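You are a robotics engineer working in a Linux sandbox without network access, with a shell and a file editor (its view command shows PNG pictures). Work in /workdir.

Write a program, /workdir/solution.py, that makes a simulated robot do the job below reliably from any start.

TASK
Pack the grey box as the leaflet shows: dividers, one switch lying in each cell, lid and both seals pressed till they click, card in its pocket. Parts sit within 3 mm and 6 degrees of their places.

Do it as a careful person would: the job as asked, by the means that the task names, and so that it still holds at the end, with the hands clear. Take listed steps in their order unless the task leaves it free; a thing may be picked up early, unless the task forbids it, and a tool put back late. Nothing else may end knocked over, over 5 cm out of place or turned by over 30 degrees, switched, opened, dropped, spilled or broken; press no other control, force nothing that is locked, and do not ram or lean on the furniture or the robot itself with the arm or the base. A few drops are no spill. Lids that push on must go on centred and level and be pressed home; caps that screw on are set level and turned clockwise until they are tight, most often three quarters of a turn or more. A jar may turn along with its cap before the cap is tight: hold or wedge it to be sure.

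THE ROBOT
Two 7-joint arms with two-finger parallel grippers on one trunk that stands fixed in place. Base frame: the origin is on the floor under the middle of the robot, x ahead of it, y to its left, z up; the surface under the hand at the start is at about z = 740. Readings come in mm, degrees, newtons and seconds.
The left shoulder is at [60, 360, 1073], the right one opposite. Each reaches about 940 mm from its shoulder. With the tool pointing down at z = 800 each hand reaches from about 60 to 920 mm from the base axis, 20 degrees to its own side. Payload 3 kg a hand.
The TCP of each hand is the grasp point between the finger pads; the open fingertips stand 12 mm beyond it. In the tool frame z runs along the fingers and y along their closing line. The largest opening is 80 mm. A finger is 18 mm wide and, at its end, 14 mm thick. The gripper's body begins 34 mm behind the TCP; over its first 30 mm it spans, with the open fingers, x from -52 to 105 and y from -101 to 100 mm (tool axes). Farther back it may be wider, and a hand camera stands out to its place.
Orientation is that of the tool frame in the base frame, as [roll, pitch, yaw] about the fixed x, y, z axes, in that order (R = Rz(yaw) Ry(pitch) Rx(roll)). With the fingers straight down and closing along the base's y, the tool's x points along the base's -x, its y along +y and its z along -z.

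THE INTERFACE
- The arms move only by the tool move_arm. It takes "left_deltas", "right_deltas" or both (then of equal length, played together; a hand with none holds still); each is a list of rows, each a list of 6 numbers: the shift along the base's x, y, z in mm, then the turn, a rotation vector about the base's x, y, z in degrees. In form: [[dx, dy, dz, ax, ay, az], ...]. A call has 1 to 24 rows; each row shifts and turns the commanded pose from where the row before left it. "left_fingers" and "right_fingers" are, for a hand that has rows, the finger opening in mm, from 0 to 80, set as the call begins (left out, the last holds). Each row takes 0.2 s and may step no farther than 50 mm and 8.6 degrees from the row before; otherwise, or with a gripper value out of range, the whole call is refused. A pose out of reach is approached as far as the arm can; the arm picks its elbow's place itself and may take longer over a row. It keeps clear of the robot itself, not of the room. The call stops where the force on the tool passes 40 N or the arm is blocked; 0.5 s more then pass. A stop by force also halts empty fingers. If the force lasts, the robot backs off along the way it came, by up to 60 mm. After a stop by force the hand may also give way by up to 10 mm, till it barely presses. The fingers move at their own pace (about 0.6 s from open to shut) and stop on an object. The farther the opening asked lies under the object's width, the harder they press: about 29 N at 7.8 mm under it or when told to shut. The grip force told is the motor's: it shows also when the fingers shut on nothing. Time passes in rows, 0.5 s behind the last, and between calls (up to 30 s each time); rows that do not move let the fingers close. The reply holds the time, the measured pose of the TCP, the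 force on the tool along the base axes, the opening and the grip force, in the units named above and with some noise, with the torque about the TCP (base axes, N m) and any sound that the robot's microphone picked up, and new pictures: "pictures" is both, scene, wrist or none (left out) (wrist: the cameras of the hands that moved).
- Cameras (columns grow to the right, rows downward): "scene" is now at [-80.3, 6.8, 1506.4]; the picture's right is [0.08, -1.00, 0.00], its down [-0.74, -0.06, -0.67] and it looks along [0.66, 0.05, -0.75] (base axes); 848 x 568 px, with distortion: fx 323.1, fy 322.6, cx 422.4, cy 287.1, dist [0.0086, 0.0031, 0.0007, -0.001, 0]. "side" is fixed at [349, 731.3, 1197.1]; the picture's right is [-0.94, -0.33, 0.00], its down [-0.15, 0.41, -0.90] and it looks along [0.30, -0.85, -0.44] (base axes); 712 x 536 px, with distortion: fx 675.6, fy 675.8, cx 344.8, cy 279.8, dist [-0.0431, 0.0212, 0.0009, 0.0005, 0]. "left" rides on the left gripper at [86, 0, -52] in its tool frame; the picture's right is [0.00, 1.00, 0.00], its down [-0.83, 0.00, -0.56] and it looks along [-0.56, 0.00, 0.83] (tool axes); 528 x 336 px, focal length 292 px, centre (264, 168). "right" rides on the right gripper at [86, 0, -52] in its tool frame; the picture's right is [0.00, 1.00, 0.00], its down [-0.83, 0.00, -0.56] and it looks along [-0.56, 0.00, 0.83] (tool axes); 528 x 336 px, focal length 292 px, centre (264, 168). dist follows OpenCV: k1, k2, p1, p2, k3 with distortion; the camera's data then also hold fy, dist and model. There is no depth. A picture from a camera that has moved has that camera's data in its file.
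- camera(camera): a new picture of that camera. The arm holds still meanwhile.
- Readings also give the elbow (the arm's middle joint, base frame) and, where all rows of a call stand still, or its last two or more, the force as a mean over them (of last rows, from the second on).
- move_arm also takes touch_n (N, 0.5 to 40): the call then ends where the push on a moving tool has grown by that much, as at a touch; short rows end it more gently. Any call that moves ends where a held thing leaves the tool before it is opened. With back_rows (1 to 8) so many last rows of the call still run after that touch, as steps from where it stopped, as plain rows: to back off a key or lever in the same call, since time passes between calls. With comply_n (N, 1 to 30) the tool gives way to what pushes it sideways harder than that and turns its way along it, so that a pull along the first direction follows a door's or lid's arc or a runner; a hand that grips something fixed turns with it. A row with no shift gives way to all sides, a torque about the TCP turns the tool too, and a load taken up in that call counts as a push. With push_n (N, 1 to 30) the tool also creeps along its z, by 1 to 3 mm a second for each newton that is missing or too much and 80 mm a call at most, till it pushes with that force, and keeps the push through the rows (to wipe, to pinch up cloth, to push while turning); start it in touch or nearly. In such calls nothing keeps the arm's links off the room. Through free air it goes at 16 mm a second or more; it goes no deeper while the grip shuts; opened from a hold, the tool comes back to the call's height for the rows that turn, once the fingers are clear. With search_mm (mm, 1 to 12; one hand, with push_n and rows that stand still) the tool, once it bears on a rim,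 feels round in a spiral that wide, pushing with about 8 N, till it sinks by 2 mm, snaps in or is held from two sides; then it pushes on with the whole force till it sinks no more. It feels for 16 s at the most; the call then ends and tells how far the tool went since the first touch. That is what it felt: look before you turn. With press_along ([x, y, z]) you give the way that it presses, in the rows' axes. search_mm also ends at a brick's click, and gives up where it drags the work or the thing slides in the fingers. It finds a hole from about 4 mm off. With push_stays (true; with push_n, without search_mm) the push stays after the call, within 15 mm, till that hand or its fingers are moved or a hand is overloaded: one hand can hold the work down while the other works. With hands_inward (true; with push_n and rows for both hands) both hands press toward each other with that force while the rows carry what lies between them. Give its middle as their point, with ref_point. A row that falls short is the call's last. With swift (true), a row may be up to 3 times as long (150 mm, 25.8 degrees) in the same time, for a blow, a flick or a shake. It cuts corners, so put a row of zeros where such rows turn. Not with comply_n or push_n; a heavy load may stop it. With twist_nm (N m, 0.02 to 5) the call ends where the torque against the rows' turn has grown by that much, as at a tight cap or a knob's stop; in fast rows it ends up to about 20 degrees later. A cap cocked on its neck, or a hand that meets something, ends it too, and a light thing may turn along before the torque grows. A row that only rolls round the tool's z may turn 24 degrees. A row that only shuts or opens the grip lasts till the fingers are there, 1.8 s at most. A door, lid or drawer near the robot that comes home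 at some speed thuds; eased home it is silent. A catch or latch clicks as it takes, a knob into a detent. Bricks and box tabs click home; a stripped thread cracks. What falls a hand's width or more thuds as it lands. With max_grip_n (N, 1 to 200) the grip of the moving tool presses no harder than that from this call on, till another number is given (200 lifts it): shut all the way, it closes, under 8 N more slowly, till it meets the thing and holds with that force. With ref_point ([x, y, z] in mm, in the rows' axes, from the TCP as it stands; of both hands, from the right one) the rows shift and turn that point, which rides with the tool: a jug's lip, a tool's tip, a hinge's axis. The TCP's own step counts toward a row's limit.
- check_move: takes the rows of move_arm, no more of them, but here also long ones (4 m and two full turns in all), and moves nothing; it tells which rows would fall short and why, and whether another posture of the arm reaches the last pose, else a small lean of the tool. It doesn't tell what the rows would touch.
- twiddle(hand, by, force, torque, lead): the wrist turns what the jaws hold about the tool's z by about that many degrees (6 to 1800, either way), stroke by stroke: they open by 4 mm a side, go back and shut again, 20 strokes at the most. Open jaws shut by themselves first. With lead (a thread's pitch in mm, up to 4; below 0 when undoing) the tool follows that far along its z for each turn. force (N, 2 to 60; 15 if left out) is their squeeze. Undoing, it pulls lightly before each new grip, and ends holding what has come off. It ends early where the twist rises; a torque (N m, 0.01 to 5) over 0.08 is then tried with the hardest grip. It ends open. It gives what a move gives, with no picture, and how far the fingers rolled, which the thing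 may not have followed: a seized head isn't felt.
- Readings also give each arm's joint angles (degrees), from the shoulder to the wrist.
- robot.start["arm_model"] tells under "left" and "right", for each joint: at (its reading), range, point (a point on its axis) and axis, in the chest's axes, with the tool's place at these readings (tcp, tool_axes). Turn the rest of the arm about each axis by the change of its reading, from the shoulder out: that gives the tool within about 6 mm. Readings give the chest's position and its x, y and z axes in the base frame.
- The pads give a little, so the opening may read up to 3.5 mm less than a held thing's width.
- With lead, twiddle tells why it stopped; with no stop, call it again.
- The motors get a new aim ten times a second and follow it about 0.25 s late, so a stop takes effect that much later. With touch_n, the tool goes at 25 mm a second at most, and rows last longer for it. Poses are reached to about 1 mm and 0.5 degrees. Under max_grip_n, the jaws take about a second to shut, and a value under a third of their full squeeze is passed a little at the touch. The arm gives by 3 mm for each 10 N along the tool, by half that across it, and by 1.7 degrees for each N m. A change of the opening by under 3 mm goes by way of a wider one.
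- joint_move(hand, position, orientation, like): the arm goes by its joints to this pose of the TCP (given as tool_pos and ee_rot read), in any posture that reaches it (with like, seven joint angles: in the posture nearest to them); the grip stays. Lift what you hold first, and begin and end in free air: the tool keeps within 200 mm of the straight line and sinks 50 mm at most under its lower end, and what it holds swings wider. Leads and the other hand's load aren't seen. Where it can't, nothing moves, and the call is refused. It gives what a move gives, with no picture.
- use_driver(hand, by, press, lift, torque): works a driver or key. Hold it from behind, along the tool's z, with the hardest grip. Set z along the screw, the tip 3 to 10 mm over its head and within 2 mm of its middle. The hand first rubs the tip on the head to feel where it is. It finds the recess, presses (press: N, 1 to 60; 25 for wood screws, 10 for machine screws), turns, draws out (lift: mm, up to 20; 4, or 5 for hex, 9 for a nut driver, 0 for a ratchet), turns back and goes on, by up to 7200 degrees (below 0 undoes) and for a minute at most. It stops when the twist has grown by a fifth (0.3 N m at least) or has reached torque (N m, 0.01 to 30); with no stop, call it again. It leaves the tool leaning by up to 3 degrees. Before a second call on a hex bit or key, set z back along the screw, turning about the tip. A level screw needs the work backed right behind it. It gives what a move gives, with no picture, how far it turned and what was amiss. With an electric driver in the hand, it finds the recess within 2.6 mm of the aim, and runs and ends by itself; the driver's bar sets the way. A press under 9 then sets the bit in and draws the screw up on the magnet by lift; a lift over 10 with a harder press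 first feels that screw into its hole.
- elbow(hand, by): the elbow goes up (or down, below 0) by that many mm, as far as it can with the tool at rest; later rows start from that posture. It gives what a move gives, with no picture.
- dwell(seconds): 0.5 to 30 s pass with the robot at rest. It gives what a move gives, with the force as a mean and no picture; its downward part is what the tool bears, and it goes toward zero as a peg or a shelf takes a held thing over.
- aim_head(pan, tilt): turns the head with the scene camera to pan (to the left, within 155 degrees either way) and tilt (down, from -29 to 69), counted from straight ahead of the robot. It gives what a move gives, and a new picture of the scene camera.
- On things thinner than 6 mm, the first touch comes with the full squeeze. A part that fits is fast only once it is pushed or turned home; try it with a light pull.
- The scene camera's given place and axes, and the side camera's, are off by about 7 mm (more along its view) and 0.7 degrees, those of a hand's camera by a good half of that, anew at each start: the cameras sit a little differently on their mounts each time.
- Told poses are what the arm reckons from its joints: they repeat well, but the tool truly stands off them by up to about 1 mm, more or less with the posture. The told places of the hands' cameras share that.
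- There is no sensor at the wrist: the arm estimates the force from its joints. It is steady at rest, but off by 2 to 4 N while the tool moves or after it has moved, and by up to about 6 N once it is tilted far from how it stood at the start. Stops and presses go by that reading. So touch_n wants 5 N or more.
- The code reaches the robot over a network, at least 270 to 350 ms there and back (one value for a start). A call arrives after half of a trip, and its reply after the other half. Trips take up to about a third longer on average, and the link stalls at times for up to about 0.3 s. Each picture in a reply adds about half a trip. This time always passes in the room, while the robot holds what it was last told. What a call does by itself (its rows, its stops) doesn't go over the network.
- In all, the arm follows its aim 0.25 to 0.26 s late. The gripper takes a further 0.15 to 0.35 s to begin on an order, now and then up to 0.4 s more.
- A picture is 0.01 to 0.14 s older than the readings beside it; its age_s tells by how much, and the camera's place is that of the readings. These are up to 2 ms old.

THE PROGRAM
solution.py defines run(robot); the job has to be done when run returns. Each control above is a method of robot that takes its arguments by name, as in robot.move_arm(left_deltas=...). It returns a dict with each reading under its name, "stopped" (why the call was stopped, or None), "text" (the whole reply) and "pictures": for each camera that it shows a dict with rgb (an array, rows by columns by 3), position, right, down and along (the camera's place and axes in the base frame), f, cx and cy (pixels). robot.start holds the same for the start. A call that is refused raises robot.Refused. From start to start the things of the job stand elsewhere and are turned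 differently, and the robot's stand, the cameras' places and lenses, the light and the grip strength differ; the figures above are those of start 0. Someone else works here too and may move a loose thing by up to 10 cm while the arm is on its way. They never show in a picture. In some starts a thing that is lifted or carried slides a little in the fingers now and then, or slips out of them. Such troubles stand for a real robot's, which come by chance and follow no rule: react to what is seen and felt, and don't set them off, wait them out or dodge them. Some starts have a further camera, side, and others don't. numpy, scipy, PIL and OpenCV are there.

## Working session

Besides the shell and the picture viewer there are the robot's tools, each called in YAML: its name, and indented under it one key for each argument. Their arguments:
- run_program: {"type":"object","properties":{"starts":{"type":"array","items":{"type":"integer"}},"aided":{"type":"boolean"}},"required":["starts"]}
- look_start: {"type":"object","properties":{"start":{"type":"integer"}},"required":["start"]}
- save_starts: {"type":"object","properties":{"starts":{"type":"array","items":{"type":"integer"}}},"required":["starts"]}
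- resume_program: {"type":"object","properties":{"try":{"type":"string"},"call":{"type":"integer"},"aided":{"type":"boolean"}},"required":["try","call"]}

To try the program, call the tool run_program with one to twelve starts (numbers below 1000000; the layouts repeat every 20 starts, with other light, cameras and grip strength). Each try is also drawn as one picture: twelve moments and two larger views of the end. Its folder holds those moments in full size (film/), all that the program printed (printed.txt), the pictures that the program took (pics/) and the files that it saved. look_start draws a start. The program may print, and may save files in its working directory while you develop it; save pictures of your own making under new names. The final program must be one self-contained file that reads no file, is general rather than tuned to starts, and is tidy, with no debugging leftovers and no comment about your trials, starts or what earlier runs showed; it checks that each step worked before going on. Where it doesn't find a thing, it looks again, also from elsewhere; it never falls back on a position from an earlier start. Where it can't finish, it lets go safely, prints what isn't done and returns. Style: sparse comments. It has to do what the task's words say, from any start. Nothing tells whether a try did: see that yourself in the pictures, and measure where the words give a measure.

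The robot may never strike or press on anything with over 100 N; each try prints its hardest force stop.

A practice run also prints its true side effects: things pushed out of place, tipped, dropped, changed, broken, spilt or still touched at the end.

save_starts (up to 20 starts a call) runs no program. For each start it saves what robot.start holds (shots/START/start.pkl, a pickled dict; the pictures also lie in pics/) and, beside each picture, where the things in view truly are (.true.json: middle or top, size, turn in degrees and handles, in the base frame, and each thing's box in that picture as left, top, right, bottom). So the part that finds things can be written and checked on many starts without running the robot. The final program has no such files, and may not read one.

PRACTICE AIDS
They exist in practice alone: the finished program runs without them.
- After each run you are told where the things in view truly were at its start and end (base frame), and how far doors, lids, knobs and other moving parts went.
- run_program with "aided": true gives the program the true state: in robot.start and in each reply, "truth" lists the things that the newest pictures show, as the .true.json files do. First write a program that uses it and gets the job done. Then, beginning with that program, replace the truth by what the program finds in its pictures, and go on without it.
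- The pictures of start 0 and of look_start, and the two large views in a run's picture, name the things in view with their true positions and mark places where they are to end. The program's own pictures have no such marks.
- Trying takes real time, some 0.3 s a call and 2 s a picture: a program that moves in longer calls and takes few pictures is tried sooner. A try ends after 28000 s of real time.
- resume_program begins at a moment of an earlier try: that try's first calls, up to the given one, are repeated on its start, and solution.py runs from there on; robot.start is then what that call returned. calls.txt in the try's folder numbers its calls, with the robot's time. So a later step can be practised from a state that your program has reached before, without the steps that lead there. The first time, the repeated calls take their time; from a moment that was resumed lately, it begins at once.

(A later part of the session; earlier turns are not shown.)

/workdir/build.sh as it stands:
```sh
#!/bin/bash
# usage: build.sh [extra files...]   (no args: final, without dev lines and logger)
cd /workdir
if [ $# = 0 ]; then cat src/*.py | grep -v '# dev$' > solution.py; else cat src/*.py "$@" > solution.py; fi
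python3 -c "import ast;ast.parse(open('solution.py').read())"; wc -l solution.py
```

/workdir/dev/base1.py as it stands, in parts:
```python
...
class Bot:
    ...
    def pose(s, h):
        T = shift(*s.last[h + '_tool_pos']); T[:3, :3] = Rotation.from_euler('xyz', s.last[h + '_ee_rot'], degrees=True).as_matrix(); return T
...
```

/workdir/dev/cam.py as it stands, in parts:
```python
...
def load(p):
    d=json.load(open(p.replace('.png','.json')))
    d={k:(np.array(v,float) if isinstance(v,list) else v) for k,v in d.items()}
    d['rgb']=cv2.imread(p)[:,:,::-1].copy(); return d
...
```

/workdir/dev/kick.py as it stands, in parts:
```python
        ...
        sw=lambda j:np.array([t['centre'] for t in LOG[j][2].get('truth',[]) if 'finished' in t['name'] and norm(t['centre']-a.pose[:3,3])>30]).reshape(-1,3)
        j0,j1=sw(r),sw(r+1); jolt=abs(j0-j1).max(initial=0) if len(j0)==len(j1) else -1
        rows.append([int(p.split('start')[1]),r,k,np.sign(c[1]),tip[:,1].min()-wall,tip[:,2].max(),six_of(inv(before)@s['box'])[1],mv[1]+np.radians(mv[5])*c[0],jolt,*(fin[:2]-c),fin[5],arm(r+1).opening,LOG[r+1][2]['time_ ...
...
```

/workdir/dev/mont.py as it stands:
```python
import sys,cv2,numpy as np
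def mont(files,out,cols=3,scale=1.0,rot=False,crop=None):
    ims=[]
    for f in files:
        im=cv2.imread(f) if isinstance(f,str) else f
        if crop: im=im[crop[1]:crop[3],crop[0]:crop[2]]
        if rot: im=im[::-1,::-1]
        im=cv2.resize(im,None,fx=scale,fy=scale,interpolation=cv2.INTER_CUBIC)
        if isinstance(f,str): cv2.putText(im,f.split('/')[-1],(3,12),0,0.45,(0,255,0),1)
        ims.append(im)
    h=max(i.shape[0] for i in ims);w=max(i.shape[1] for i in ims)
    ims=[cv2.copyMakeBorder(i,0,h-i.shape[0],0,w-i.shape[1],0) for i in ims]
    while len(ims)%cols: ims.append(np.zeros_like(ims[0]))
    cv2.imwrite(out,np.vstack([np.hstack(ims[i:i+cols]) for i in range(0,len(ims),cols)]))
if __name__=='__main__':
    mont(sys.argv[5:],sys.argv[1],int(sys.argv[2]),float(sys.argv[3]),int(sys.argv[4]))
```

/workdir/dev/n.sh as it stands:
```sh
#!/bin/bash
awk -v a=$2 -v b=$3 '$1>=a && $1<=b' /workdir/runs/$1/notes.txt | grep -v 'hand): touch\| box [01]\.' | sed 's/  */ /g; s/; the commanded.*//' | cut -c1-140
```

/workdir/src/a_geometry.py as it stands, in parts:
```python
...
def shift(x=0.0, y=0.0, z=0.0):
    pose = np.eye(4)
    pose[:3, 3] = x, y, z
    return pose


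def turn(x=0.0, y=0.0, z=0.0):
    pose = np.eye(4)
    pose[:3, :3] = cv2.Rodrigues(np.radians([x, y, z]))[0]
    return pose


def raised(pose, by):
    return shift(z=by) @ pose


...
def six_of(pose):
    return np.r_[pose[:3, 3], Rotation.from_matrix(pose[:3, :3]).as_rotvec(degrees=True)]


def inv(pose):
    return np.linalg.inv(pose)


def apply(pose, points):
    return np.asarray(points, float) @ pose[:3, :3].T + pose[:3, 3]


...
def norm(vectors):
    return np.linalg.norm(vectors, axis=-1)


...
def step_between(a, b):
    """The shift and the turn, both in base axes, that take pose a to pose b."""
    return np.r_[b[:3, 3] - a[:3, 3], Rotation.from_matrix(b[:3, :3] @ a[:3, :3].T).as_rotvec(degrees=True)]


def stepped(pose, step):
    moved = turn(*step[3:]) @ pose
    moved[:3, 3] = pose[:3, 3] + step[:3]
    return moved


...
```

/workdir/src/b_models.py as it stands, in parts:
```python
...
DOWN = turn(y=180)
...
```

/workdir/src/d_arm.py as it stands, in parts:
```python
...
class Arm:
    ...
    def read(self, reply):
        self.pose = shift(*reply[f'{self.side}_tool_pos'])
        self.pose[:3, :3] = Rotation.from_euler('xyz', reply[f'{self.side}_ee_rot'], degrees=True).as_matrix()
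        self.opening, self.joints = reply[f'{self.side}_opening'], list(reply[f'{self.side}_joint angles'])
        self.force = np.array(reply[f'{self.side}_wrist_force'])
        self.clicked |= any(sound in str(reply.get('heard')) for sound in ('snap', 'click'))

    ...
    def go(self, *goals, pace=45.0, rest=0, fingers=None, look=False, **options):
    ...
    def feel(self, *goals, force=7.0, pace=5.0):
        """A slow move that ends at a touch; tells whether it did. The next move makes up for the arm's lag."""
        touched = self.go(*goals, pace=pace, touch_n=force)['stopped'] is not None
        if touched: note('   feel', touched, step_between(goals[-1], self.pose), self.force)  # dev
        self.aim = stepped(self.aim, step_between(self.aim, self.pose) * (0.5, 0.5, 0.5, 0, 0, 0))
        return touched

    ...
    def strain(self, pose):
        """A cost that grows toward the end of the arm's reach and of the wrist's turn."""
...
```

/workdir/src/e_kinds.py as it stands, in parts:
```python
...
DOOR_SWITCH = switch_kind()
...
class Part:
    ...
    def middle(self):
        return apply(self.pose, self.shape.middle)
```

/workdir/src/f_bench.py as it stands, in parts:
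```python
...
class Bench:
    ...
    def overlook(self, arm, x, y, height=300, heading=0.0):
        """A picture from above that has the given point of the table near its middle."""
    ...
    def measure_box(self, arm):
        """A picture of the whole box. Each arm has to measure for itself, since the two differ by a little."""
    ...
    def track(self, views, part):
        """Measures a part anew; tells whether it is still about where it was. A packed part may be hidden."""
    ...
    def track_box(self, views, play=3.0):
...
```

```bash
cd /workdir/dev; cat tr.py; cat show.py; cat off.py; python3 tr.py 039_start1 107 114 grey; python3 - <<'E'
from off import *
LOG,F=pickle.load(open('/workdir/runs/039_start1/log.pkl','rb'))
for i in (108,109,110,111,112):
    n,k,o=LOG[i]; print(i,n,{a:(np.array(b).round(1).tolist() if 'deltas' in a else b) for a,b in k.items()}); 
    if 'right_tool_pos' in o: print('   ',o['right_tool_pos'],o['right_ee_rot'],o['right_opening'],o['right_wrist_force'],o['time_s'])
    for t in o.get('truth',[]):
        if 'finished' in t['name'] and t['centre'][1]<130: print('     ',t['centre'],t['yaw'],t.get('tilt'))
E
```

```text
# tr.py run from to name : per-call truth of things
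import sys,pickle,numpy as np
L=pickle.load(open(f'/workdir/runs/{sys.argv[1]}/log.pkl','rb'))[0]
for i in range(int(sys.argv[2]),min(len(L),int(sys.argv[3])+1)):
    n,k,o=L[i]; s=[x for x in('left','right') if x+'_deltas' in k]
    if n!='move_arm': continue
    s=s[0]; print(i,o['time_s'],o[s+'_tool_pos'],'F',o[s+'_wrist_force'][2],'o',o[s+'_opening'],o.get('heard',''),*[f"{[int(c) for c in t['centre']]} t{t['tilt']} {t['foot_top_z']}" for t in o.get('truth',[]) if sys.argv[4] in t['name'] and np.hypot(*(np.array(t['centre'][:2])-o[s+'_tool_pos'][:2]))<60])
# show.py run scale cols call...   draws logged fits
from off import *
d=sys.argv[1]; k=float(sys.argv[2]); cols=int(sys.argv[3]); LOG,FITS,arms,V,idx=loadrun(d); ims=[]
calls=[]
for a in sys.argv[4:]:
    if '-' in a: lo,hi=map(int,a.split('-')); calls+=[i for i in idx if lo<=i<=hi]
    else: calls.append(int(a))
for i in calls:
    v=V[i]; F=[f for f in FITS if f[0]==i and f[1]]
    if F: v.arm.mount=F[-1][3]
    ims.append(draw(v,[(globals().get(f[1],BOX),f[2]) for f in F],k))
mont(ims,'/workdir/pics/a.png',cols)
import sys,glob,pickle,json,time; sys.path.insert(0,'/workdir/dev')
for f in sorted(glob.glob('/workdir/src/*.py')): exec(compile(open(f).read(),f,'exec'))
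from mont import mont
np.set_printoptions(precision=2,suppress=True,linewidth=200)
def truth(s): return json.load(open(f'/workdir/shots/{s%20}/pics/000_scene.true.json'))['things']
def tpose(s,name):
    return [shift(*t['centre'][:2],t['foot_top_z'][0])@turn(z=t['yaw'])@shift(0,6*('grey' in name)) for t in truth(s) if name in t['name']]
class R: pass
def loadrun(d):
    LOG,FITS=pickle.load(open(f'/workdir/runs/{d}/log.pkl','rb'))
    r=R(); r.start=LOG[0][2]; arms={s:Arm(r,s) for s in('left','right')}; views={}
    class Lazy(dict):
        def __missing__(self,i):
            o=LOG[i][2]; s=[k for k in o['pictures'] if k in arms][0]; p=o['pictures'][s]; arms[s].read(o)
            rgb=cv2.imdecode(p['rgb'],1); v=View(arms[s],{**p,'rgb':rgb}); v.rgb=rgb; v.call=i; self[i]=v; return v
    idx=[i for i,(n,k,o) in enumerate(LOG) if i and o['pictures']]
    return LOG,FITS,arms,Lazy(),idx
def draw(v,objs,k=1,crop=None,txt=''):
    im=cv2.resize(v.rgb[:,:,::-1],None,fx=k,fy=k,interpolation=cv2.INTER_CUBIC)
    for sh,T in objs:
        idx=sh.edges_from(apply(inv(T),v.eye));P=apply(T,sh.point[idx])
        for u in (v.project(P)+.5)*k-.5:
            if abs(u).max()<5000: cv2.circle(im,(int(round(u[0]*4)),int(round(u[1]*4))),2,(0,255,0),-1,cv2.LINE_AA,2)
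    if crop: im=im[crop[1]*k:crop[3]*k,crop[0]*k:crop[2]*k].copy()
    cv2.putText(im,f'{v.call} {txt}',(3,12),0,0.45,(255,0,255),1)
    return im
def note(*a,fit=None): print(*[f'{x:.2f}' if isinstance(x,float) else x for x in a])
class End(BaseException): pass
class Replay:
    class Refused(Exception): pass
    def __init__(s,d,upto=10**9):
        s.LOG=pickle.load(open(f'/workdir/runs/{d}/log.pkl','rb'))[0]; s.i=0; s.upto=min(upto,len(s.LOG)-1); s.start=s.dec(0); global RP; RP=s; s.views={}
    def dec(s,i):
        o=dict(s.LOG[i][2]); o['pictures']={k:{**p,'rgb':cv2.imdecode(p['rgb'],1)} for k,p in o['pictures'].items()}; return o
    def __getattr__(s,name):
        def call(**kw):
            if s.i<s.upto and name=='check_move' and s.LOG[s.i+1][0]!=name: return {}
            s.i+=1
            while s.i<=s.upto and s.LOG[s.i][0]=='check_move'!=name: s.i+=1
            if s.i>s.upto or s.LOG[s.i][0]!=name: raise End()
            return s.dec(s.i)
        return call
RP=None
_vinit=View.__init__
def _vi(self,arm,picture):
    _vinit(self,arm,picture); self.rgb=picture['rgb']
    if RP: self.call=RP.i; RP.views[RP.i]=self
View.__init__=_vi
def replay(d,upto=10**9,quiet=True):
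    global note
    n=note
    if quiet: note=lambda *a,**k:None
    r=Replay(d,upto); P=Packer(r)
    try: P.work()
    except End: pass
    except Exception as e: print('replay ended',repr(e))
    note=n
    return P,r.views
def state(d,call=None):
    S,free=pickle.load(open(f'/workdir/runs/{d}/states.pkl','rb'))
    if call is None: call=min(k for k in S if len(S[k].get('loose',S[k].get('parts'))))
    exec(open('/workdir/dev/restore.py').read(),globals())
    return restore(Packer(Replay(d)),d,call)
def hmap(b):
    h=b.heights(); return cv2.applyColorMap(np.uint8(np.clip(h.T[::-1,::-1]*3.,0,255)),cv2.COLORMAP_JET)
class Loose(Replay):
    """only pictures are replayed in order"""
    def __getattr__(s,name):
        def call(**kw):
            if name=='check_move': return {}
            if kw.get('pictures'):
                s.i+=1
                while not s.LOG[s.i][2]['pictures']: s.i+=1
            return {**s.dec(s.i),'stopped':None}
        return call
107 249.2 [583.1, 109.6, 766.8] F 0.3 o 17.1 
108 250.6 [583.1, 109.6, 767.1] F 0.3 o 7.1 
109 252.1 [582.6, 109.3, 787.7] F -2.3 o 7.1 
111 255.1 [633.9, -39.3, 829.2] F -0.6 o 0.0  [652, -92, 760] t0 [740.0, 780.0]
112 258.4 [607.7, -22.6, 878.2] F 0.2 o 80.0 
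113 262.0 [622.2, -40.8, 878.6] F -0.8 o 80.0  [652, -92, 760] t0 [740.0, 780.0]
114 265.7 [643.3, -32.1, 878.3] F -1.2 o 80.0 
108 move_arm {'right_deltas': [[0, 0, 0, 0, 0, 0]], 'max_grip_n': 200, 'right_fingers': 0.0}
    [583.1, 109.6, 767.1] [-179.7, -0.2, 179.2] 7.1 [-1.1, -0.4, 0.3] 250.6
      [672.0, -11.0, 755.0] -87.0 0
      [569.0, 116.0, 752.0] -1.0 2
109 move_arm {'right_deltas': [[0.0, 0.0, 6.7, 0.0, 0.0, 0.0], [0.0, 0.0, 6.7, 0.0, 0.0, 0.0], [0.0, 0.0, 6.7, 0.0, 0.0, 0.0]]}
    [582.6, 109.3, 787.7] [-179.7, -0.2, 179.2] 7.1 [-0.3, 1.5, -2.3] 252.1
      [672.0, -11.0, 755.0] -87.0 0
      [568.0, 116.0, 772.0] -1.0 2
110 check_move {'right_deltas': [[0.0, 0.0, 43.0, 0.0, 0.0, 0.0], [44.6, -132.7, 0.0, 0.2, -0.1, -43.3], [44.6, -132.7, 0.0, 0.2, 0.1, -43.3], [0.0, 0.0, -59.2, 0.0, 0.0, 0.0]]}
      [672.0, -11.0, 755.0] -87.0 0
      [568.0, 116.0, 772.0] -1.0 2
111 move_arm {'right_deltas': [[0.0, 0.0, 21.5, 0.0, 0.0, 0.0], [0.0, 0.0, 21.5, 0.0, 0.0, 0.0], [8.4, -24.1, 0.0, -0.0, 0.6, -7.9], [8.4, -24.1, 0.0, -0.1, 0.6, -7.9], [8.4, -24.1, 0.0, -0.2, 0.7, -7.9], [8.4, -24.1, 0.0, -0.3, 0.7, -7.9], [8.4, -24.1, 0.0, -0.4, 0.7, -7.9], [8.4, -24.1, 0.0, -0.5, 0.7, -7.9], [8.4, -24.1, 0.0, -0.6, 0.7, -7.8], [8.4, -24.1, 0.0, -0.7, 0.7, -7.8], [8.4, -24.1, 0.0, -0.8, 0.7, -7.8], [8.4, -24.1, 0.0, -0.9, 0.7, -7.8], [8.4, -24.1, 0.0, -1.0, 0.7, -7.8], [0.0, 0.0, -13.0, 0.0, 0.0, 0.0], [0.0, 0.0, 0.0, 0.0, 0.0, 0.0]], 'pictures': 'wrist'}
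    [633.9, -39.3, 829.2] [-176.7, -2.6, 131.3] 0.0 [-0.5, -0.2, -0.6] 255.1
      [679.0, -24.0, 755.0] -84.0 0
      [623.0, -43.0, 756.0] -153.0 172
112 move_arm {'right_deltas': [[0.0, 0.0, 24.5, 0.0, 0.0, 0.0], [0.0, 0.0, 24.5, 0.0, 0.0, 0.0], [-3.6, 2.1, 0.0, 0.5, -0.6, 6.9], [-3.6, 2.1, 0.0, 0.4, -0.6, 6.9], [-3.6, 2.1, 0.0, 0.4, -0.6, 6.9], [-3.6, 2.1, 0.0, 0.3, -0.6, 6.9], [-3.6, 2.1, 0.0, 0.2, -0.6, 6.9], [-3.6, 2.1, 0.0, 0.1, -0.6, 6.9], [-3.6, 2.1, 0.0, 0.1, -0.6, 6.9], [0.0, 0.0, -0.1, 0.0, 0.0, 0.0], [0.0, 0.0, 0.0, 0.0, 0.0, 0.0]], 'right_fingers': 80.0, 'pictures': 'wrist'}
    [607.7, -22.6, 878.2] [179.9, 0.0, -179.5] 80.0 [-0.2, -0.3, 0.2] 258.4
      [679.0, -24.0, 755.0] -84.0 0
      [623.0, -44.0, 755.0] -155.0 180
```

```bash
cd /workdir/dev; cat > slips.py <<'E'
from off import *
n=0
for p in sorted(glob.glob('/workdir/runs/0*')):
    if int(p.split('/')[-1][:3])<int(sys.argv[1]): continue
    try: LOG=pickle.load(open(p+'/log.pkl','rb'))[0]
    except Exception: continue
    if len(LOG)<100 or LOG[0][2]['time_s']>1: continue
    n+=1
    for i,(nm,k,o) in enumerate(LOG):
        if 'left the tool' in str(o.get('stopped')) and o.get('truth'):
            s=[x for x in('left','right') if x+'_deltas' in k][0]; j=max(j for j in range(i) if s+'_tool_pos' in LOG[j][2]); b=LOG[j][2]
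            t0=min(b['truth'],key=lambda t:norm(np.array(t['centre'])-b[s+'_tool_pos'])); old=[t['centre'] for t in b['truth'] if t['name']==t0['name'] and t is not t0]
            out=None
            for q in LOG[i+1:i+5]:
                T=q[2].get('truth',[]); c=[t for t in T if t['name']==t0['name'] and all(norm(np.array(t['centre'])-x)>22 for x in old)]; bx=[t for t in T if 'grey ret' in t['name']]
                if c: 
                    t=min(c,key=lambda t:norm(np.array(t['centre'])-o[s+'_tool_pos'])); out=t
                if bx: B=shift(*bx[0]['centre'][:2],740)@turn(z=bx[0]['yaw'])@shift(y=6)
            print(p.split('/')[-1],i,t0['name'][-12:],'dt %.1f'%(o['time_s']-b['time_s']),'tcp',apply(inv(B),o[s+'_tool_pos']).round(),'->',out and (apply(inv(B),out['centre']).round(),out['tilt']))
print(n,'runs')
E
python3 slips.py 23; python3 show.py 039_start1 2 2 118 119
```

```text
023_start1 126 ished switch dt 2.8 tcp [-278.   -7.   82.] -> (array([-247.,   19.,   11.]), 11)
023_start3 138 ished switch dt 2.3 tcp [ 191. -191.   88.] -> (array([ 186., -261.,   11.]), 0)
023_start4 151 ished switch dt 4.0 tcp [-162.   -4.   88.] -> (array([-133.,   43.,   11.]), 0)
026_start16 239 ished switch dt 3.1 tcp [ 79. -34.  77.] -> (array([ 80., -49.,  51.]), 0)
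026_start16 375 ed push seal dt 4.3 tcp [ 90. -38. 114.] -> (array([ 81., -79.,   7.]), 90)
031_start13 159 ished switch dt 3.1 tcp [-126.   34.   91.] -> (array([-159.,   42.,   11.]), 0)
039_start1 111 ished switch dt 3.0 tcp [-54. -18.  89.] -> (array([-51., -30.,  15.]), 180)
039_start4 369  kanban card dt 4.0 tcp [  1. -63. 117.] -> (array([ 11., -70.,  41.]), 27)
039_start6 290 ed push seal dt 4.0 tcp [-46. -79.  90.] -> (array([ -26., -106.,   13.]), 0)
30 runs
```

View /workdir/pics/a.png

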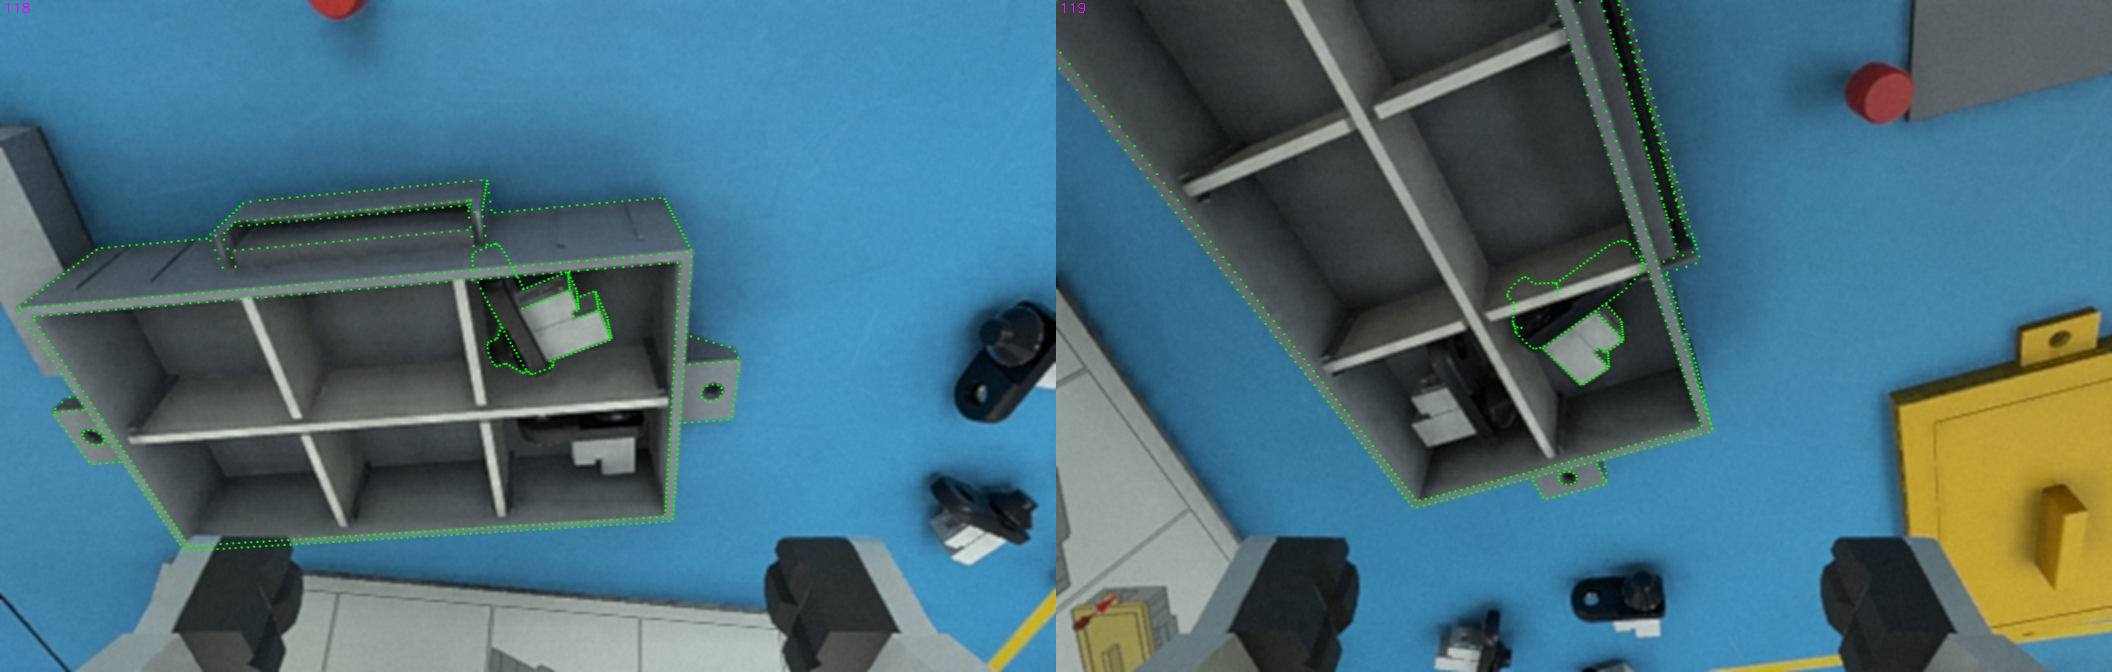

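```bash
cd /workdir/dev; sed -i 's/j0,j1=sw(r),sw(r+1)/j0,j1=sw(r),sw(r+3)/; s/arm(r+1).opening,LOG\[r+1\]\[2\]\[.time_s.\]-LOG\[r\]\[2\]\[.time_s.\]/arm(r+2).opening,LOG[r+2][2]["time_s"]-LOG[r+1][2]["time_s"]/' kick.py; python3 kick.py 039 | awk '{print}' | cut -c1-90 | tail -35 | awk 'NR%1==0' | sed 's/  */ /g'; cd ..; dev/n.sh 039_start4 296 416 | cut -c1-170 | grep -v ' box '
```

```text
start call arm row | clearance tipz closeup-dy | boxmove jolt | final x y yaw | open dt
[[ 4. 146. 1. 1. 0.3 22.7 -0.9 -0.1 0. -1. 1.4 2.1 9.9 1.6]
 [ 6. 95. 0. 1. 0.4 22.2 0. -0. 0. -0.3 1. 1.2 11. 1.5]
 [ 5. 95. 0. 1. 0.4 22.1 -0.3 -0.1 0. 0.7 0.4 0.2 11.1 1.6]
 [ 3. 125. 0. 1. 0.5 22.3 0.1 0. 0. -0.4 -0.1 -0.6 11.6 1.5]
 [ 3. 146. 1. 1. 0.6 22.8 0.4 -0.1 0. -0.6 1.1 0.3 10.5 1.5]
 [ 5. 113. 0. 1. 0.6 22.5 -0.2 -0.1 0. -0.7 0.2 0.5 11.1 1.7]
 [ 5. 131. 0. 1. 0.6 21.9 0.3 -0.1 0. -1.4 -0.2 -0.7 11.1 1.6]
 [ 4. 113. 0. 1. 0.7 22.2 -0.2 -0.1 0. -0.9 1. 0.6 9.9 1.5]
 [ 2. 113. 0. 1. 0.8 22.2 0. -0. 0. -0.3 -0.1 0.4 10.4 1.5]
 [ 4. 95. 0. 1. 0.9 23. 0.1 -0.4 0. -1.1 1.1 1.9 9.9 1.6]
 [ 4. 166. 0. -1. 0.9 25.2 -0.3 -0.2 0. -0.4 0.5 -1.3 9.9 1.5]
 [ 6. 113. 0. 1. 1. 22.5 0.5 -0.8 0. -1.4 1.6 1.5 9.9 1.6]
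 [ 3. 166. 0. -1. 1.1 22.3 -0.1 0. 0. -0.3 0.5 0.5 11.6 1.6]
 [ 2. 149. 0. -1. 1.1 23.5 -0.2 -0.6 1. -0.9 0.9 0.8 10.4 1.5]
 [ 2. 131. 0. 1. 1.1 23.9 0.6 0.3 0. -0.9 0.2 -0.2 10.4 1.5]
 [ 2. 185. 0. -1. 1.1 23.4 0.2 -0.1 0. -0.6 0.7 -0. 10.4 1.6]
 [ 4. 185. 0. -1. 1.2 23.3 -0.4 -0.4 1. -0.2 0. 1. 9.9 1.5]
 [ 1. 95. 0. 1. 1.2 22.5 0. -0.7 0. -0.7 0.8 0.5 10.2 1.5]
 [ 6. 132. 0. 1. 1.3 22.6 0.5 -0.2 1. -0.5 1.5 3. 9.9 1.7]
 [ 3. 202. 0. -1. 1.4 24. 0.5 -0.2 0. -0.9 0.1 -0.6 11.6 1.5]
 [ 2. 95. 0. 1. 1.4 22.4 0.4 -0.6 0. -1.3 1.3 3.6 10.4 1.5]
 [ 3. 95. 0. 1. 1.6 22.3 0.2 -0. 0. -0.8 2.1 2. 10.5 1.6]
 [ 2. 167. 0. -1. 1.7 23.7 0.4 0. 0. -1. -0.3 -0.4 10.4 1.5]
 [ 5. 167. 0. -1. 1.8 23.2 -0.3 -0.2 0. -0.5 0.2 0. 11.1 1.7]
 [ 4. 204. 0. -1. 1.9 24.5 0.3 -0. 0. 0.5 0.1 -0.3 9.9 1.5]
 [ 6. 169. 0. -1. 2.1 23.5 0.8 0.1 0. 0.2 2.1 1.3 11. 1.5]
 [ 5. 238. 0. -1. 2.1 23.6 0.8 -0.1 0. -0.5 0.4 0.1 11.1 1.6]
 [ 6. 224. 0. -1. 2.3 25.8 0.4 0.7 1. -1. 0.9 -2.1 9.9 1.7]
 [ 6. 151. 0. -1. 2.5 23.2 0.7 0.4 1. 0.2 2.7 0. 10.3 1.8]
 [ 6. 206. 0. -1. 2.6 23.4 0.9 0.8 1. -0.6 2.3 0.4 11. 1.6]
 [ 5. 205. 0. -1. 2.7 24.1 0.2 0.4 1. -0.3 0.9 1. 11.1 1.5]
 [ 6. 188. 0. -1. 2.9 23.1 1.3 0.6 0. -0.3 2.9 0.9 10.6 1.6]
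 [ 3. 184. 0. -1. 3.3 24. 1. 0.4 0. 0.2 1.7 -0.2 11.6 1.6]]
[ 4. 151.2 0.1 -0. 1.4 23.1 0.2 -0. 0.2 -0.5 0.9 0.5 10.6 1.6] [ 1.
299 PLAN card pack 2.43 right [329.59 54.28 2.29] [ 0. -66.4 0. ] hold 1.50 180.00 10.00
303 track card 0.38 212 [-2.2 1.5 0. -1.8 0.01 -4.93]
303 TROUBLE a card is not where it was
307 locate [(1.4, 0.96, 636), (1.4, 0.96, 636), (1.4, 0.96, 636), (1.4, 0.96, 636)]
307 located card 1.40 0.96 [325.42 105.62 742.14 90.52 1.73 1.47]
307 PLAN card hand over 30.05 right [327.19 55.65 1.73] [500. -18.14 -0. ] hold 72 -90.00 1.00
310 track card 0.81 212 [ 0.54 0.94 -0.3 -1.18 -0.04 0.46]
313 feel True [ 0.77 -0.32 0.75 -0.14 -0.22 0.41] [1.8 1.9 0.7]
314 feel True [ 0.98 0.25 6.75 -0.14 -0.22 0.41] [ 0.3 0.8 -0.1]
315 grip 71.40 [ 0.4 0.9 -0.9]
317 MOVE hand over 25.13 right [500. -18.11 882.77 -46.43 0. -0. ]
318 held card 0.75 183 [-1.39 0.07 0.28 0.04 0.31 0.16] 71.40
318 SWUNG 0.98 119 [-2.17 0.01 0.98 0.03 -2.11 0.2 ]
323 grip 0.60 [2.1 0.3 1.6]
327 UNWIND right [-6.3, -6.8, -17.9, 135.7, -2.7, 50.9, -22.4] [0.3 0.3 0. 0. 0.1 0. ]
329 MOVE pack 1.07 left [ 0. -66.4 4. 0. 0. 0. ]
330 held card 0.72 131 [ 3.64 0.04 -0.01 0.06 0.2 -0.01] 0.60
330 SWUNG 0.97 137 [ 9.36 0.05 -1.74 -0.03 -12.41 -0.09]
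331 MOVE set down 45.90 left [330.33 53.88 747.65 -2.87 -12.26 2.59]
332 held card 0.79 127 [-7.37 -0.07 0.01 -0.1 -0.46 0.08] 0.60
332 SWUNG 0.99 133 [-4.06 -0.03 5.89 -0.01 0.46 0.07]
337 PLAN card pack 2.58 right [330.28 53.3 2.27] [ 0. -66.4 0. ] hold 1.50 180.00 12.00
339 UNWIND left [1.2, -7.2, -25.3, 135.7, -4.3, 51.0, -21.3] [-0.1 0.1 -0.1 0.2 0.2 -0.1]
342 track card 0.38 212 [-4.93 1.05 0.06 -0.73 0.03 -5.94]
342 TROUBLE a card is not where it was
346 locate [(1.4, 0.96, 636), (1.4, 0.96, 636), (1.4, 0.96, 636), (1.4, 0.96, 636)]
346 located card 1.40 0.96 [324.92 54.97 741.55 -89.55 -1.51 1.47]
346 PLAN card hand over 30.04 right [324.92 54.97 1.47] [500. -18.14 -0. ] hold 72 -90.00 0.00
349 track card 0.89 212 [-0.15 1.09 -0.06 -1.15 0. 0.21]
353 feel True [ 0.17 -0.71 6.44 0.21 -0.06 0.3 ] [ 3. -0.7 2.2]
354 grip 71.40 [ 2.4 0.1 -0.6]
356 MOVE hand over 25.16 right [500. -18.17 882.83 -46.61 0. -0. ]
357 held card 0.83 183 [-0.58 -0.25 0.59 -0.09 0.06 0.03] 71.40
362 grip 0.60 [2.8 2.1 0.5]
366 UNWIND right [-10.2, -6.8, -14.0, 135.9, -2.2, 50.5, -22.7] [ 0.2 0.3 -0.3 -0.2 -0.1 -0. ]
368 MOVE pack 1.05 left [ 0. -66.4 4. 0. 0. 0. ]
369 !! stopped in row 13 (left hand): the held thing left the tool
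369 TROUBLE a part slipped out of the fingers
373 locate [(1.06, 0.91, 491), (1.06, 0.91, 491), (1.06, 0.91, 491), (1.06, 0.91, 491)]
373 located card 1.06 0.91 [ 448.91 -129.38 759.42 -12.48 -27.19 -87.66]
373 PLAN card pack 3.82 right [ 448.91 -129.38 -87.66] [ 0. -66.4 0. ] hold 1.50 180.00 18.00
375 track card 1.00 148 [-0.05 -1.31 -0.92 -0.89 0.08 -0.66]
379 grip 0.60 [ 1.7 0.5 -0.3]
381 MOVE pack 1.58 right [ 0. -66.4 4. 0. 0. 0. ]
382 held card 1.00 131 [-0.42 -0.03 -0.04 0.76 -0.24 0.12] 0.60
388 gap 0.89
392 DONE card
392 track card 0.35 132 [-0.06 0.08 0. -0.79 -0.02 0.1 ]
395 located card 1 0.98 [ 449.62 -108.71 744.56 4.52 -4.98 -87.36]
395 ADMIT card [ 0.52 -0.2 0.01 6.08 -0.43 -0.03]
395 PLAN card pack 2.00 right [ 449.62 -108.71 -87.36] [ 0. -66.4 0. ] hold 1.50 180.00 6.00
397 track card 1.00 126 [-0.16 1.71 -0.22 2.31 0.02 0.09]
401 grip 0.60 [ 2.7 0.7 -1.3]
403 MOVE pack 0.78 right [ 0. -66.4 4. 0. 0. 0. ]
404 held card 1.00 123 [-0.3 -0.14 0.01 0.01 -0.52 0.09] 0.60
410 gap 0.16
414 DONE card
414 track card 1.00 130 [ 0.23 0.1 -1.09 -4.04 0.07 -0.02]
414 ADMIT card [ 0.23 0.1 -1.09 -4.04 0.07 -0.02]
```

```bash
cd /workdir; dev/n.sh 039_start4 280 299 | cut -c1-200 | grep -v ' box '; grep -h 'ADMIT card' runs/039*/notes.txt runs/033*/notes.txt; grep -h -B6 'missed' runs/039_start[234]/notes.txt | grep -v ' box ' | cut -c1-150; grep -h -A3 'missed' runs/039_start[234]/notes.txt | grep located
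```

```text
281 DONE seal
281 PLAN card pack 2.10 left [ 299.01 -198.16 -89.65] [ 0. -66.4 0. ] hold 1.50 0.00 0.00
285 track card 1.00 164 [ 0.3 2.83 0.41 3.73 -0.1 -0.28]
289 grip 0.60 [1.6 0.4 0.7]
291 MOVE pack 1.06 left [ 0. -66.4 4. 0. 0. 0. ]
292 held card 0.73 129 [ 3.42 0.04 -0.01 0.06 0.22 0.01] 0.60
292 SWUNG 0.99 135 [ 7.76 0.06 -2.15 -0.01 -10.23 -0.05]
293 MOVE set down 45.89 left [329.41 53.87 746.32 -2.82 -10.1 2.48]
294 held card 0.91 133 [-0.7 -0.08 0.07 -0.04 0.16 0.14] 0.60
299 PLAN card pack 2.43 right [329.59 54.28 2.29] [ 0. -66.4 0. ] hold 1.50 180.00 10.00
298 ADMIT card [ 0.48  0.37 -1.53 -3.84  0.03 -0.03]
317 ADMIT card [ 0.2   0.26 -1.47 -3.95  0.11  0.06]
309 ADMIT card [ 0.38  0.62 -0.5  -0.48  0.04 -0.08]
395 ADMIT card [ 0.52 -0.2   0.01  6.08 -0.43 -0.03]
414 ADMIT card [ 0.23  0.1  -1.09 -4.04  0.07 -0.02]
331 ADMIT card [-0.1  -0.09 -1.33 -3.78  0.02  0.13]
338 ADMIT card [ 0.54  0.3  -1.23 -3.86  0.04 -0.01]
357 ADMIT card [ 0.23  0.16 -1.21 -4.08  0.04 -0.01]
360 ADMIT card [ 0.42  2.77  0.48 -0.22  0.   -0.1 ]
378 ADMIT card [-1.45  3.27 -0.27 -0.04 -0.03 -0.06]
396 ADMIT card [ 0.84 -0.75 -0.58  0.14 -0.12 -0.04]
564 ADMIT card [ 0.47  0.77 -0.31 -0.01  0.03  0.05]
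478 ADMIT card [-0.33  0.91 -0.27 -0.03 -0.03  0.07]
194 PLAN switch pack 12.55 left [603.55 -94.28 -84.89] [ 0.   28.25  0.  ] hold 7.40 0.00 0.00
196 UNWIND right [1.0, -7.2, -25.2, 135.8, -3.8, 50.8, -21.5] [ 0.4  0.2  0.2  0.1 -0.1 -0.1]
198 track switch 0.83 135 [ 0.79 -0.36 -0.47 -0.08  0.1  -0.16]
201    !! stopped in row 3 (left hand): touch 
201    feel True [ 2.33  0.1   7.09 -0.12  0.01 -0.05] [-1.7 -0.1  3.9]
202 TROUBLE the fingers missed a switch
--
100 ADMIT switch [-0.8   2.1   0.06 -0.07  0.05  2.  ]
100 PLAN switch pack 12.00 left [633.48 -27.04 -85.99] [-64.33  28.25   0.  ] hold 7.40 0.00 0.00
102 track switch 0.88 132 [ 0.41  0.84 -0.44 -0.09  0.05  0.25]
105    !! stopped in row 3 (left hand): touch 
105    feel True [ 1.89 -0.77  6.53  0.2   0.05 -0.26] [-0.6  0.   0.5]
106 TROUBLE the fingers missed a switch
--
118 DONE switch
118 track switch 0.78 104 [-0.85  0.99  0.11  0.03 -0.01  0.6 ]
118 ADMIT switch [-0.85  0.99  0.11  0.03 -0.01  0.6 ]
118 PLAN switch pack 2.60 left [ 645.08   92.9  -167.65] [64.33 28.25  0.  ] hold 7.40 0.00 0.00
120 track switch 0.88 171 [-0.18  1.31  0.45 -0.04  0.08 -1.56]
124    grip 0.00 [ 1.1 -0.2  0.5]
126 TROUBLE the fingers missed a switch
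206 located switch 1 0.88 [603.63 -94.85 744.1   -0.15   0.47 -85.  ]
110 located switch 1 0.88 [634.16 -26.55 744.02   0.35   0.69 -84.6 ]
130 located switch 1.11 0.84 [ 597.31  171.21  740.76    1.07    0.97 -179.88]
```

```bash
cd /workdir; sed -n 192,197p runs/039_start2/calls.txt | cut -c1-120; cat > dev/x7.py <<'E'
RESUME = ('039_start2', 194)
def _snapshot(): pass
def experiment(P):
    a = P.arms[1]; b = P.bench; b.measure_box(a)
    S = [p for p in b.parts if p.kind is DOOR_SWITCH]
    for p in S: p.slot = None
    tests = [(0, 3, 0), (0, -3, 0), (3, 0, 0), (0, 0, 5), (0, 8, 0), (0, -6, 0), (0, -3, 0), (0, 3, 0), (-3, 0, 0), (0, 0, -5), (0, -4, 0), (0, 4, 0)]
    for k, (dx, dy, dyaw) in enumerate(tests):
        p = S[k % 6]
        v = b.overlook(a, *p.middle[:2], 170); b.track_box([v]); b.track([v], p); before, box = inv(b.box) @ p.pose, b.box
        g = min((shift(-4, -6.1, 22) @ turn(z=yaw) @ DOWN @ shift(z=-12) for yaw in (90, -90)), key=lambda g: a.strain(p.pose @ g))
        start, end = p.pose @ g, p.pose @ shift(dx, dy) @ turn(z=dyaw) @ g
        a.go(raised(start, 30), fingers=0, rest=2); a.go(raised(start, 4), pace=15); a.feel(raised(start, -3), force=5, pace=2)
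        z = a.pose[2, 3] - start[2, 3]; f = a.force
        a.go(stepped(a.aim, step_between(start, end)), pace=2, rest=2); f2 = a.force; moved = six_of(inv(p.pose) @ a.pose @ inv(g))
        a.go(raised(a.aim, 6), pace=2); a.go(raised(a.aim, 30))
        v = b.overlook(a, *p.middle[:2], 170); b.track_box([v]); b.track([v], p)
        print((dx, dy, dyaw), 'z %.1f' % z, f[2], f2, 'tool', moved[[0, 1, 5]], 'got', six_of(inv(before) @ inv(b.box) @ p.pose)[[0, 1, 5]], 'box', six_of(inv(box) @ b.box)[[0, 1, 5]].round(1))
E
./build.sh dev/logger.py dev/x7.py dev/restore.py
```

```text
192 406.6 s move_arm
193 410.3 s move_arm
194 414.0 s move_arm
195 421.5 s move_arm
196 424.5 s joint_move
197 424.8 s check_move
1681 solution.py
```

resume_program:
  try: "039_start2"
  call: 194

```text
start 2: the program ran to its end; ended at 579 s after 97 calls; force stops 0; side effects: none; picture: runs/040_start2/film.png
truly, at the start (base frame, mm): grey returnable box middle [568.0, -97.0, 760.0], turned -90.0 degrees; short divider middle [419.0, -198.0, 759.0], turned -90.0 degrees; short divider middle [385.0, -198.0, 759.0], turned -90.0 degrees; long divider middle [453.0, -198.0, 759.0], turned -90.0 degrees; finished switch middle [503.0, 138.0, 751.0], turned -170.0 degrees; finished switch middle [683.0, -104.0, 751.0], turned -100.0 degrees; finished switch middle [590.0, 189.0, 751.0], turned 12.0 degrees; finished switch middle [588.0, 114.0, 751.0], turned -18.0 degrees; finished switch middle [688.0, 152.0, 751.0], turned -39.0 degrees; finished switch middle [683.0, 27.0, 751.0], turned -4.0 degrees; pink kanban card middle [350.0, -198.0, 768.0], turned -90.0 degrees; yellow box lid middle [386.0, 32.0, 753.0], turned -88.0 degrees; red push seal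 middle [695.0, -50.0, 752.0], turned -55.0 degrees; red push seal middle [681.0, -343.0, 752.0], turned -98.0 degrees; white glide track middle [588.0, 273.0, 759.0], turned -90.0 degrees; grey pipe rail middle [586.0, 350.0, 760.0], turned 0.0 degrees
truly, at the end (base frame, mm): grey returnable box middle [568.0, -96.0, 760.0], turned -90.0 degrees; short divider middle [573.0, -64.0, 760.0], turned -180.0 degrees; short divider middle [574.0, -128.0, 760.0], turned -180.0 degrees; long divider middle [573.0, -96.0, 760.0], turned -90.0 degrees; finished switch middle [603.0, -94.0, 755.0], turned -85.0 degrees; finished switch middle [603.0, -159.0, 755.0], turned -89.0 degrees; finished switch middle [603.0, -33.0, 755.0], turned -89.0 degrees; finished switch middle [545.0, -34.0, 755.0], turned -89.0 degrees; finished switch middle [545.0, -160.0, 755.0], turned -90.0 degrees; finished switch middle [545.0, -96.0, 755.0], turned -90.0 degrees; pink kanban card middle [350.0, -198.0, 768.0], turned -90.0 degrees; yellow box lid middle [386.0, 32.0, 753.0], turned -88.0 degrees; red push seal middle [695.0, -50.0, 752.0], turned -55.0 degrees; red push seal middle [681.0, -343.0, 752.0], turned -98.0 degrees; leaflet middle [832.0, -150.0, 873.0], turned -87.0 degrees; short blue post middle [432.0, 598.0, 775.0], turned -90.0 degrees
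truly, parts that move: first cover tip slides from 0 (shut) to 4 (open) mm: 0 at the start, 0 to 0 on the way, 0 at the end; second cover tip slides from 0 (shut) to 4 (open) mm: 0 at the start, 0 to 0 on the way, 0 at the end
(0, 3, 0) z 0.9 3.7 [-0.7 -0.1  1.4] tool [1.67 2.58 0.34] got [-0.58  2.43  0.04] box [-0.1  0.2 -0. ]
(0, -3, 0) z 1.0 1.3 [0.3 0.  0.4] tool [-0.21 -2.19  0.24] got [ 0.11 -1.06 -0.2 ] box [-0.2 -0.1 -0. ]
(3, 0, 0) z 1.0 1.8 [-0.1 -0.1  0.5] tool [ 2.97 -0.05  0.36] got [ 2.34 -0.6  -0.23] box [0.2 0.1 0. ]
(0, 0, 5) z 0.7 1.2 [0. 1. 1.] tool [-0.14  0.31  5.09] got [0.19 0.17 0.22] box [-0.2 -0.1 -0. ]
(0, 8, 0) z 0.8 1.1 [-0.7  0.7  2.5] tool [0.24 7.94 0.35] got [0.89 3.71 0.59] box [ 0.   0.1 -0. ]
(0, -6, 0) z 1.0 1.9 [1.  0.4 0.8] tool [ 0.3  -5.72  0.28] got [-0.27 -1.66  0.11] box [-0.  -0.2  0. ]
(0, -3, 0) z 1.1 2.7 [ 0.4 -0.2  2. ] tool [-0.06 -3.37  0.27] got [ 0.06 -1.54 -0.24] box [-0.1 -0.3  0. ]
(0, 3, 0) z 1.2 2.1 [-0.7  0.6  1.3] tool [0.77 3.52 0.14] got [-0.02 -0.04  0.01] box [ 0.3 -0.2  0. ]
(-3, 0, 0) z 1.3 1.6 [ 0.2 -0.7  1.7] tool [-3.34  0.04  0.22] got [-0.05 -0.03 -0.14] box [ 0.2 -0.   0. ]
(0, 0, -5) z 0.7 2.9 [0.  1.2 2.3] tool [ 0.76 -0.25 -4.77] got [ 0.32  0.3  -0.53] box [ 0.4 -0.2 -0. ]
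(0, -4, 0) z 1.4 1.5 [ 0.4 -0.4  0.8] tool [ 0.25 -3.83  0.36] got [ 0.38 -1.74 -0.21] box [-0.2 -0.1 -0. ]
(0, 4, 0) z 1.2 1.2 [-1.1  1.3  1.9] tool [0.02 4.21 0.44] got [-0.45  2.32  0.05] box [-0.1  0.1  0. ]

cpu 7 s, calls 98
```

```bash
cd /workdir; python3 - <<'E'
s=open('dev/x7.py').read()
s=s.replace("a.go(stepped(a.aim, step_between(start, end)), pace=2, rest=2)","a.go(raised(a.aim, -1.3), raised(stepped(a.aim, step_between(start, end)), -1.3), pace=2, rest=2)")
s=s.replace("(0, 8, 0), (0, -6, 0)","(0, 5, 0), (0, -5, 0)")
s=s.replace("z = a.pose[2, 3] - start[2, 3]; f = a.force","z = a.pose[2, 3] - start[2, 3]; f = a.force; g = inv(p.pose) @ a.pose")
open('dev/x7.py','w').write(s)
E
./build.sh dev/logger.py dev/x7.py dev/restore.py
```

```text
1681 solution.py
```

resume_program:
  try: "039_start2"
  call: 194

```text
start 2: the program ran to its end; ended at 582 s after 97 calls; force stops 0; side effects: none; picture: runs/041_start2/film.png
truly, at the start (base frame, mm): grey returnable box middle [568.0, -97.0, 760.0], turned -90.0 degrees; short divider middle [419.0, -198.0, 759.0], turned -90.0 degrees; short divider middle [385.0, -198.0, 759.0], turned -90.0 degrees; long divider middle [453.0, -198.0, 759.0], turned -90.0 degrees; finished switch middle [503.0, 138.0, 751.0], turned -170.0 degrees; finished switch middle [683.0, -104.0, 751.0], turned -100.0 degrees; finished switch middle [590.0, 189.0, 751.0], turned 12.0 degrees; finished switch middle [588.0, 114.0, 751.0], turned -18.0 degrees; finished switch middle [688.0, 152.0, 751.0], turned -39.0 degrees; finished switch middle [683.0, 27.0, 751.0], turned -4.0 degrees; pink kanban card middle [350.0, -198.0, 768.0], turned -90.0 degrees; yellow box lid middle [386.0, 32.0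, 753.0], turned -88.0 degrees; red push seal middle [695.0, -50.0, 752.0], turned -55.0 degrees; red push seal middle [681.0, -343.0, 752.0], turned -98.0 degrees; white glide track middle [588.0, 273.0, 759.0], turned -90.0 degrees; grey pipe rail middle [586.0, 350.0, 760.0], turned 0.0 degrees
truly, at the end (base frame, mm): grey returnable box middle [568.0, -96.0, 760.0], turned -90.0 degrees; short divider middle [573.0, -64.0, 760.0], turned -180.0 degrees; short divider middle [574.0, -128.0, 760.0], turned -180.0 degrees; long divider middle [573.0, -96.0, 760.0], turned -90.0 degrees; finished switch middle [601.0, -96.0, 755.0], turned -85.0 degrees; finished switch middle [603.0, -159.0, 755.0], turned -89.0 degrees; finished switch middle [602.0, -32.0, 755.0], turned -89.0 degrees; finished switch middle [546.0, -32.0, 755.0], turned -89.0 degrees; finished switch middle [546.0, -159.0, 755.0], turned -90.0 degrees; finished switch middle [546.0, -96.0, 755.0], turned -89.0 degrees; pink kanban card middle [350.0, -198.0, 768.0], turned -90.0 degrees; yellow box lid middle [386.0, 32.0, 753.0], turned -88.0 degrees; red push seal middle [695.0, -50.0, 752.0], turned -55.0 degrees; red push seal middle [681.0, -343.0, 752.0], turned -98.0 degrees; leaflet middle [832.0, -150.0, 873.0], turned -87.0 degrees; short blue post middle [432.0, 598.0, 775.0], turned -90.0 degrees
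(0, 3, 0) z 0.5 3.7 [-0.8  0.   4. ] tool [-0.02  2.96  0.  ] got [ 0.11  3.15 -0.01] box [ 0.1 -0.   0. ]
(0, -3, 0) z 0.8 1.5 [ 0.6 -0.7  3. ] tool [ 0.51 -3.01 -0.  ] got [ 0.32 -2.96  0.08] box [ 0.  -0.1 -0. ]
(3, 0, 0) z 0.9 1.4 [-0.4  1.7  3.7] tool [ 2.8  -0.26 -0.  ] got [ 2.69  0.11 -0.23] box [ 0.1 -0.1  0. ]
(0, 0, 5) z 0.5 0.8 [-0.2  0.   3.7] tool [-0.76  0.44  5.  ] got [-0.67  0.83  4.27] box [-0.1  0.2  0. ]
(0, 5, 0) z 0.7 1.7 [-1.3  1.   3.9] tool [ 0.03  4.54 -0.  ] got [0.09 4.97 0.08] box [0.1 0.1 0. ]
(0, -5, 0) z 0.9 1.9 [1.7 0.  4. ] tool [-0.23 -4.94  0.  ] got [-0.15 -5.26 -0.14] box [-0.2 -0.1 -0. ]
(0, -3, 0) z 1.2 2.0 [1.2 0.3 4.2] tool [-0.28 -2.83  0.  ] got [-0.64 -2.38 -0.05] box [-0.4 -0.3 -0. ]
(0, 3, 0) z 1.0 2.2 [-1.3  0.6  4.8] tool [-0.27  2.6  -0.  ] got [-0.18  3.02  0.36] box [ 0.1 -0.   0. ]
(-3, 0, 0) z 1.3 1.8 [ 0.1 -0.9  3.9] tool [-2.44 -0.15  0.  ] got [-2.79  0.08 -0.03] box [ 0.3 -0.1  0. ]
(0, 0, -5) z 0.5 1.5 [-0.2  0.8  5.6] tool [ 0.14  0.06 -4.6 ] got [ 0.09 -0.11 -4.45] box [0.  0.1 0. ]
(0, -4, 0) z 1.2 2.5 [1.8 0.6 3.7] tool [ 0.7  -4.05  0.  ] got [ 0.37 -4.1   0.04] box [ 0.2 -0.5  0. ]
(0, 4, 0) z 1.0 2.1 [-1.9  0.7  4.5] tool [ 0.35  3.39 -0.  ] got [0.4  3.84 0.17] box [-0.2  0.1 -0. ]

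cpu 8 s, calls 98
```

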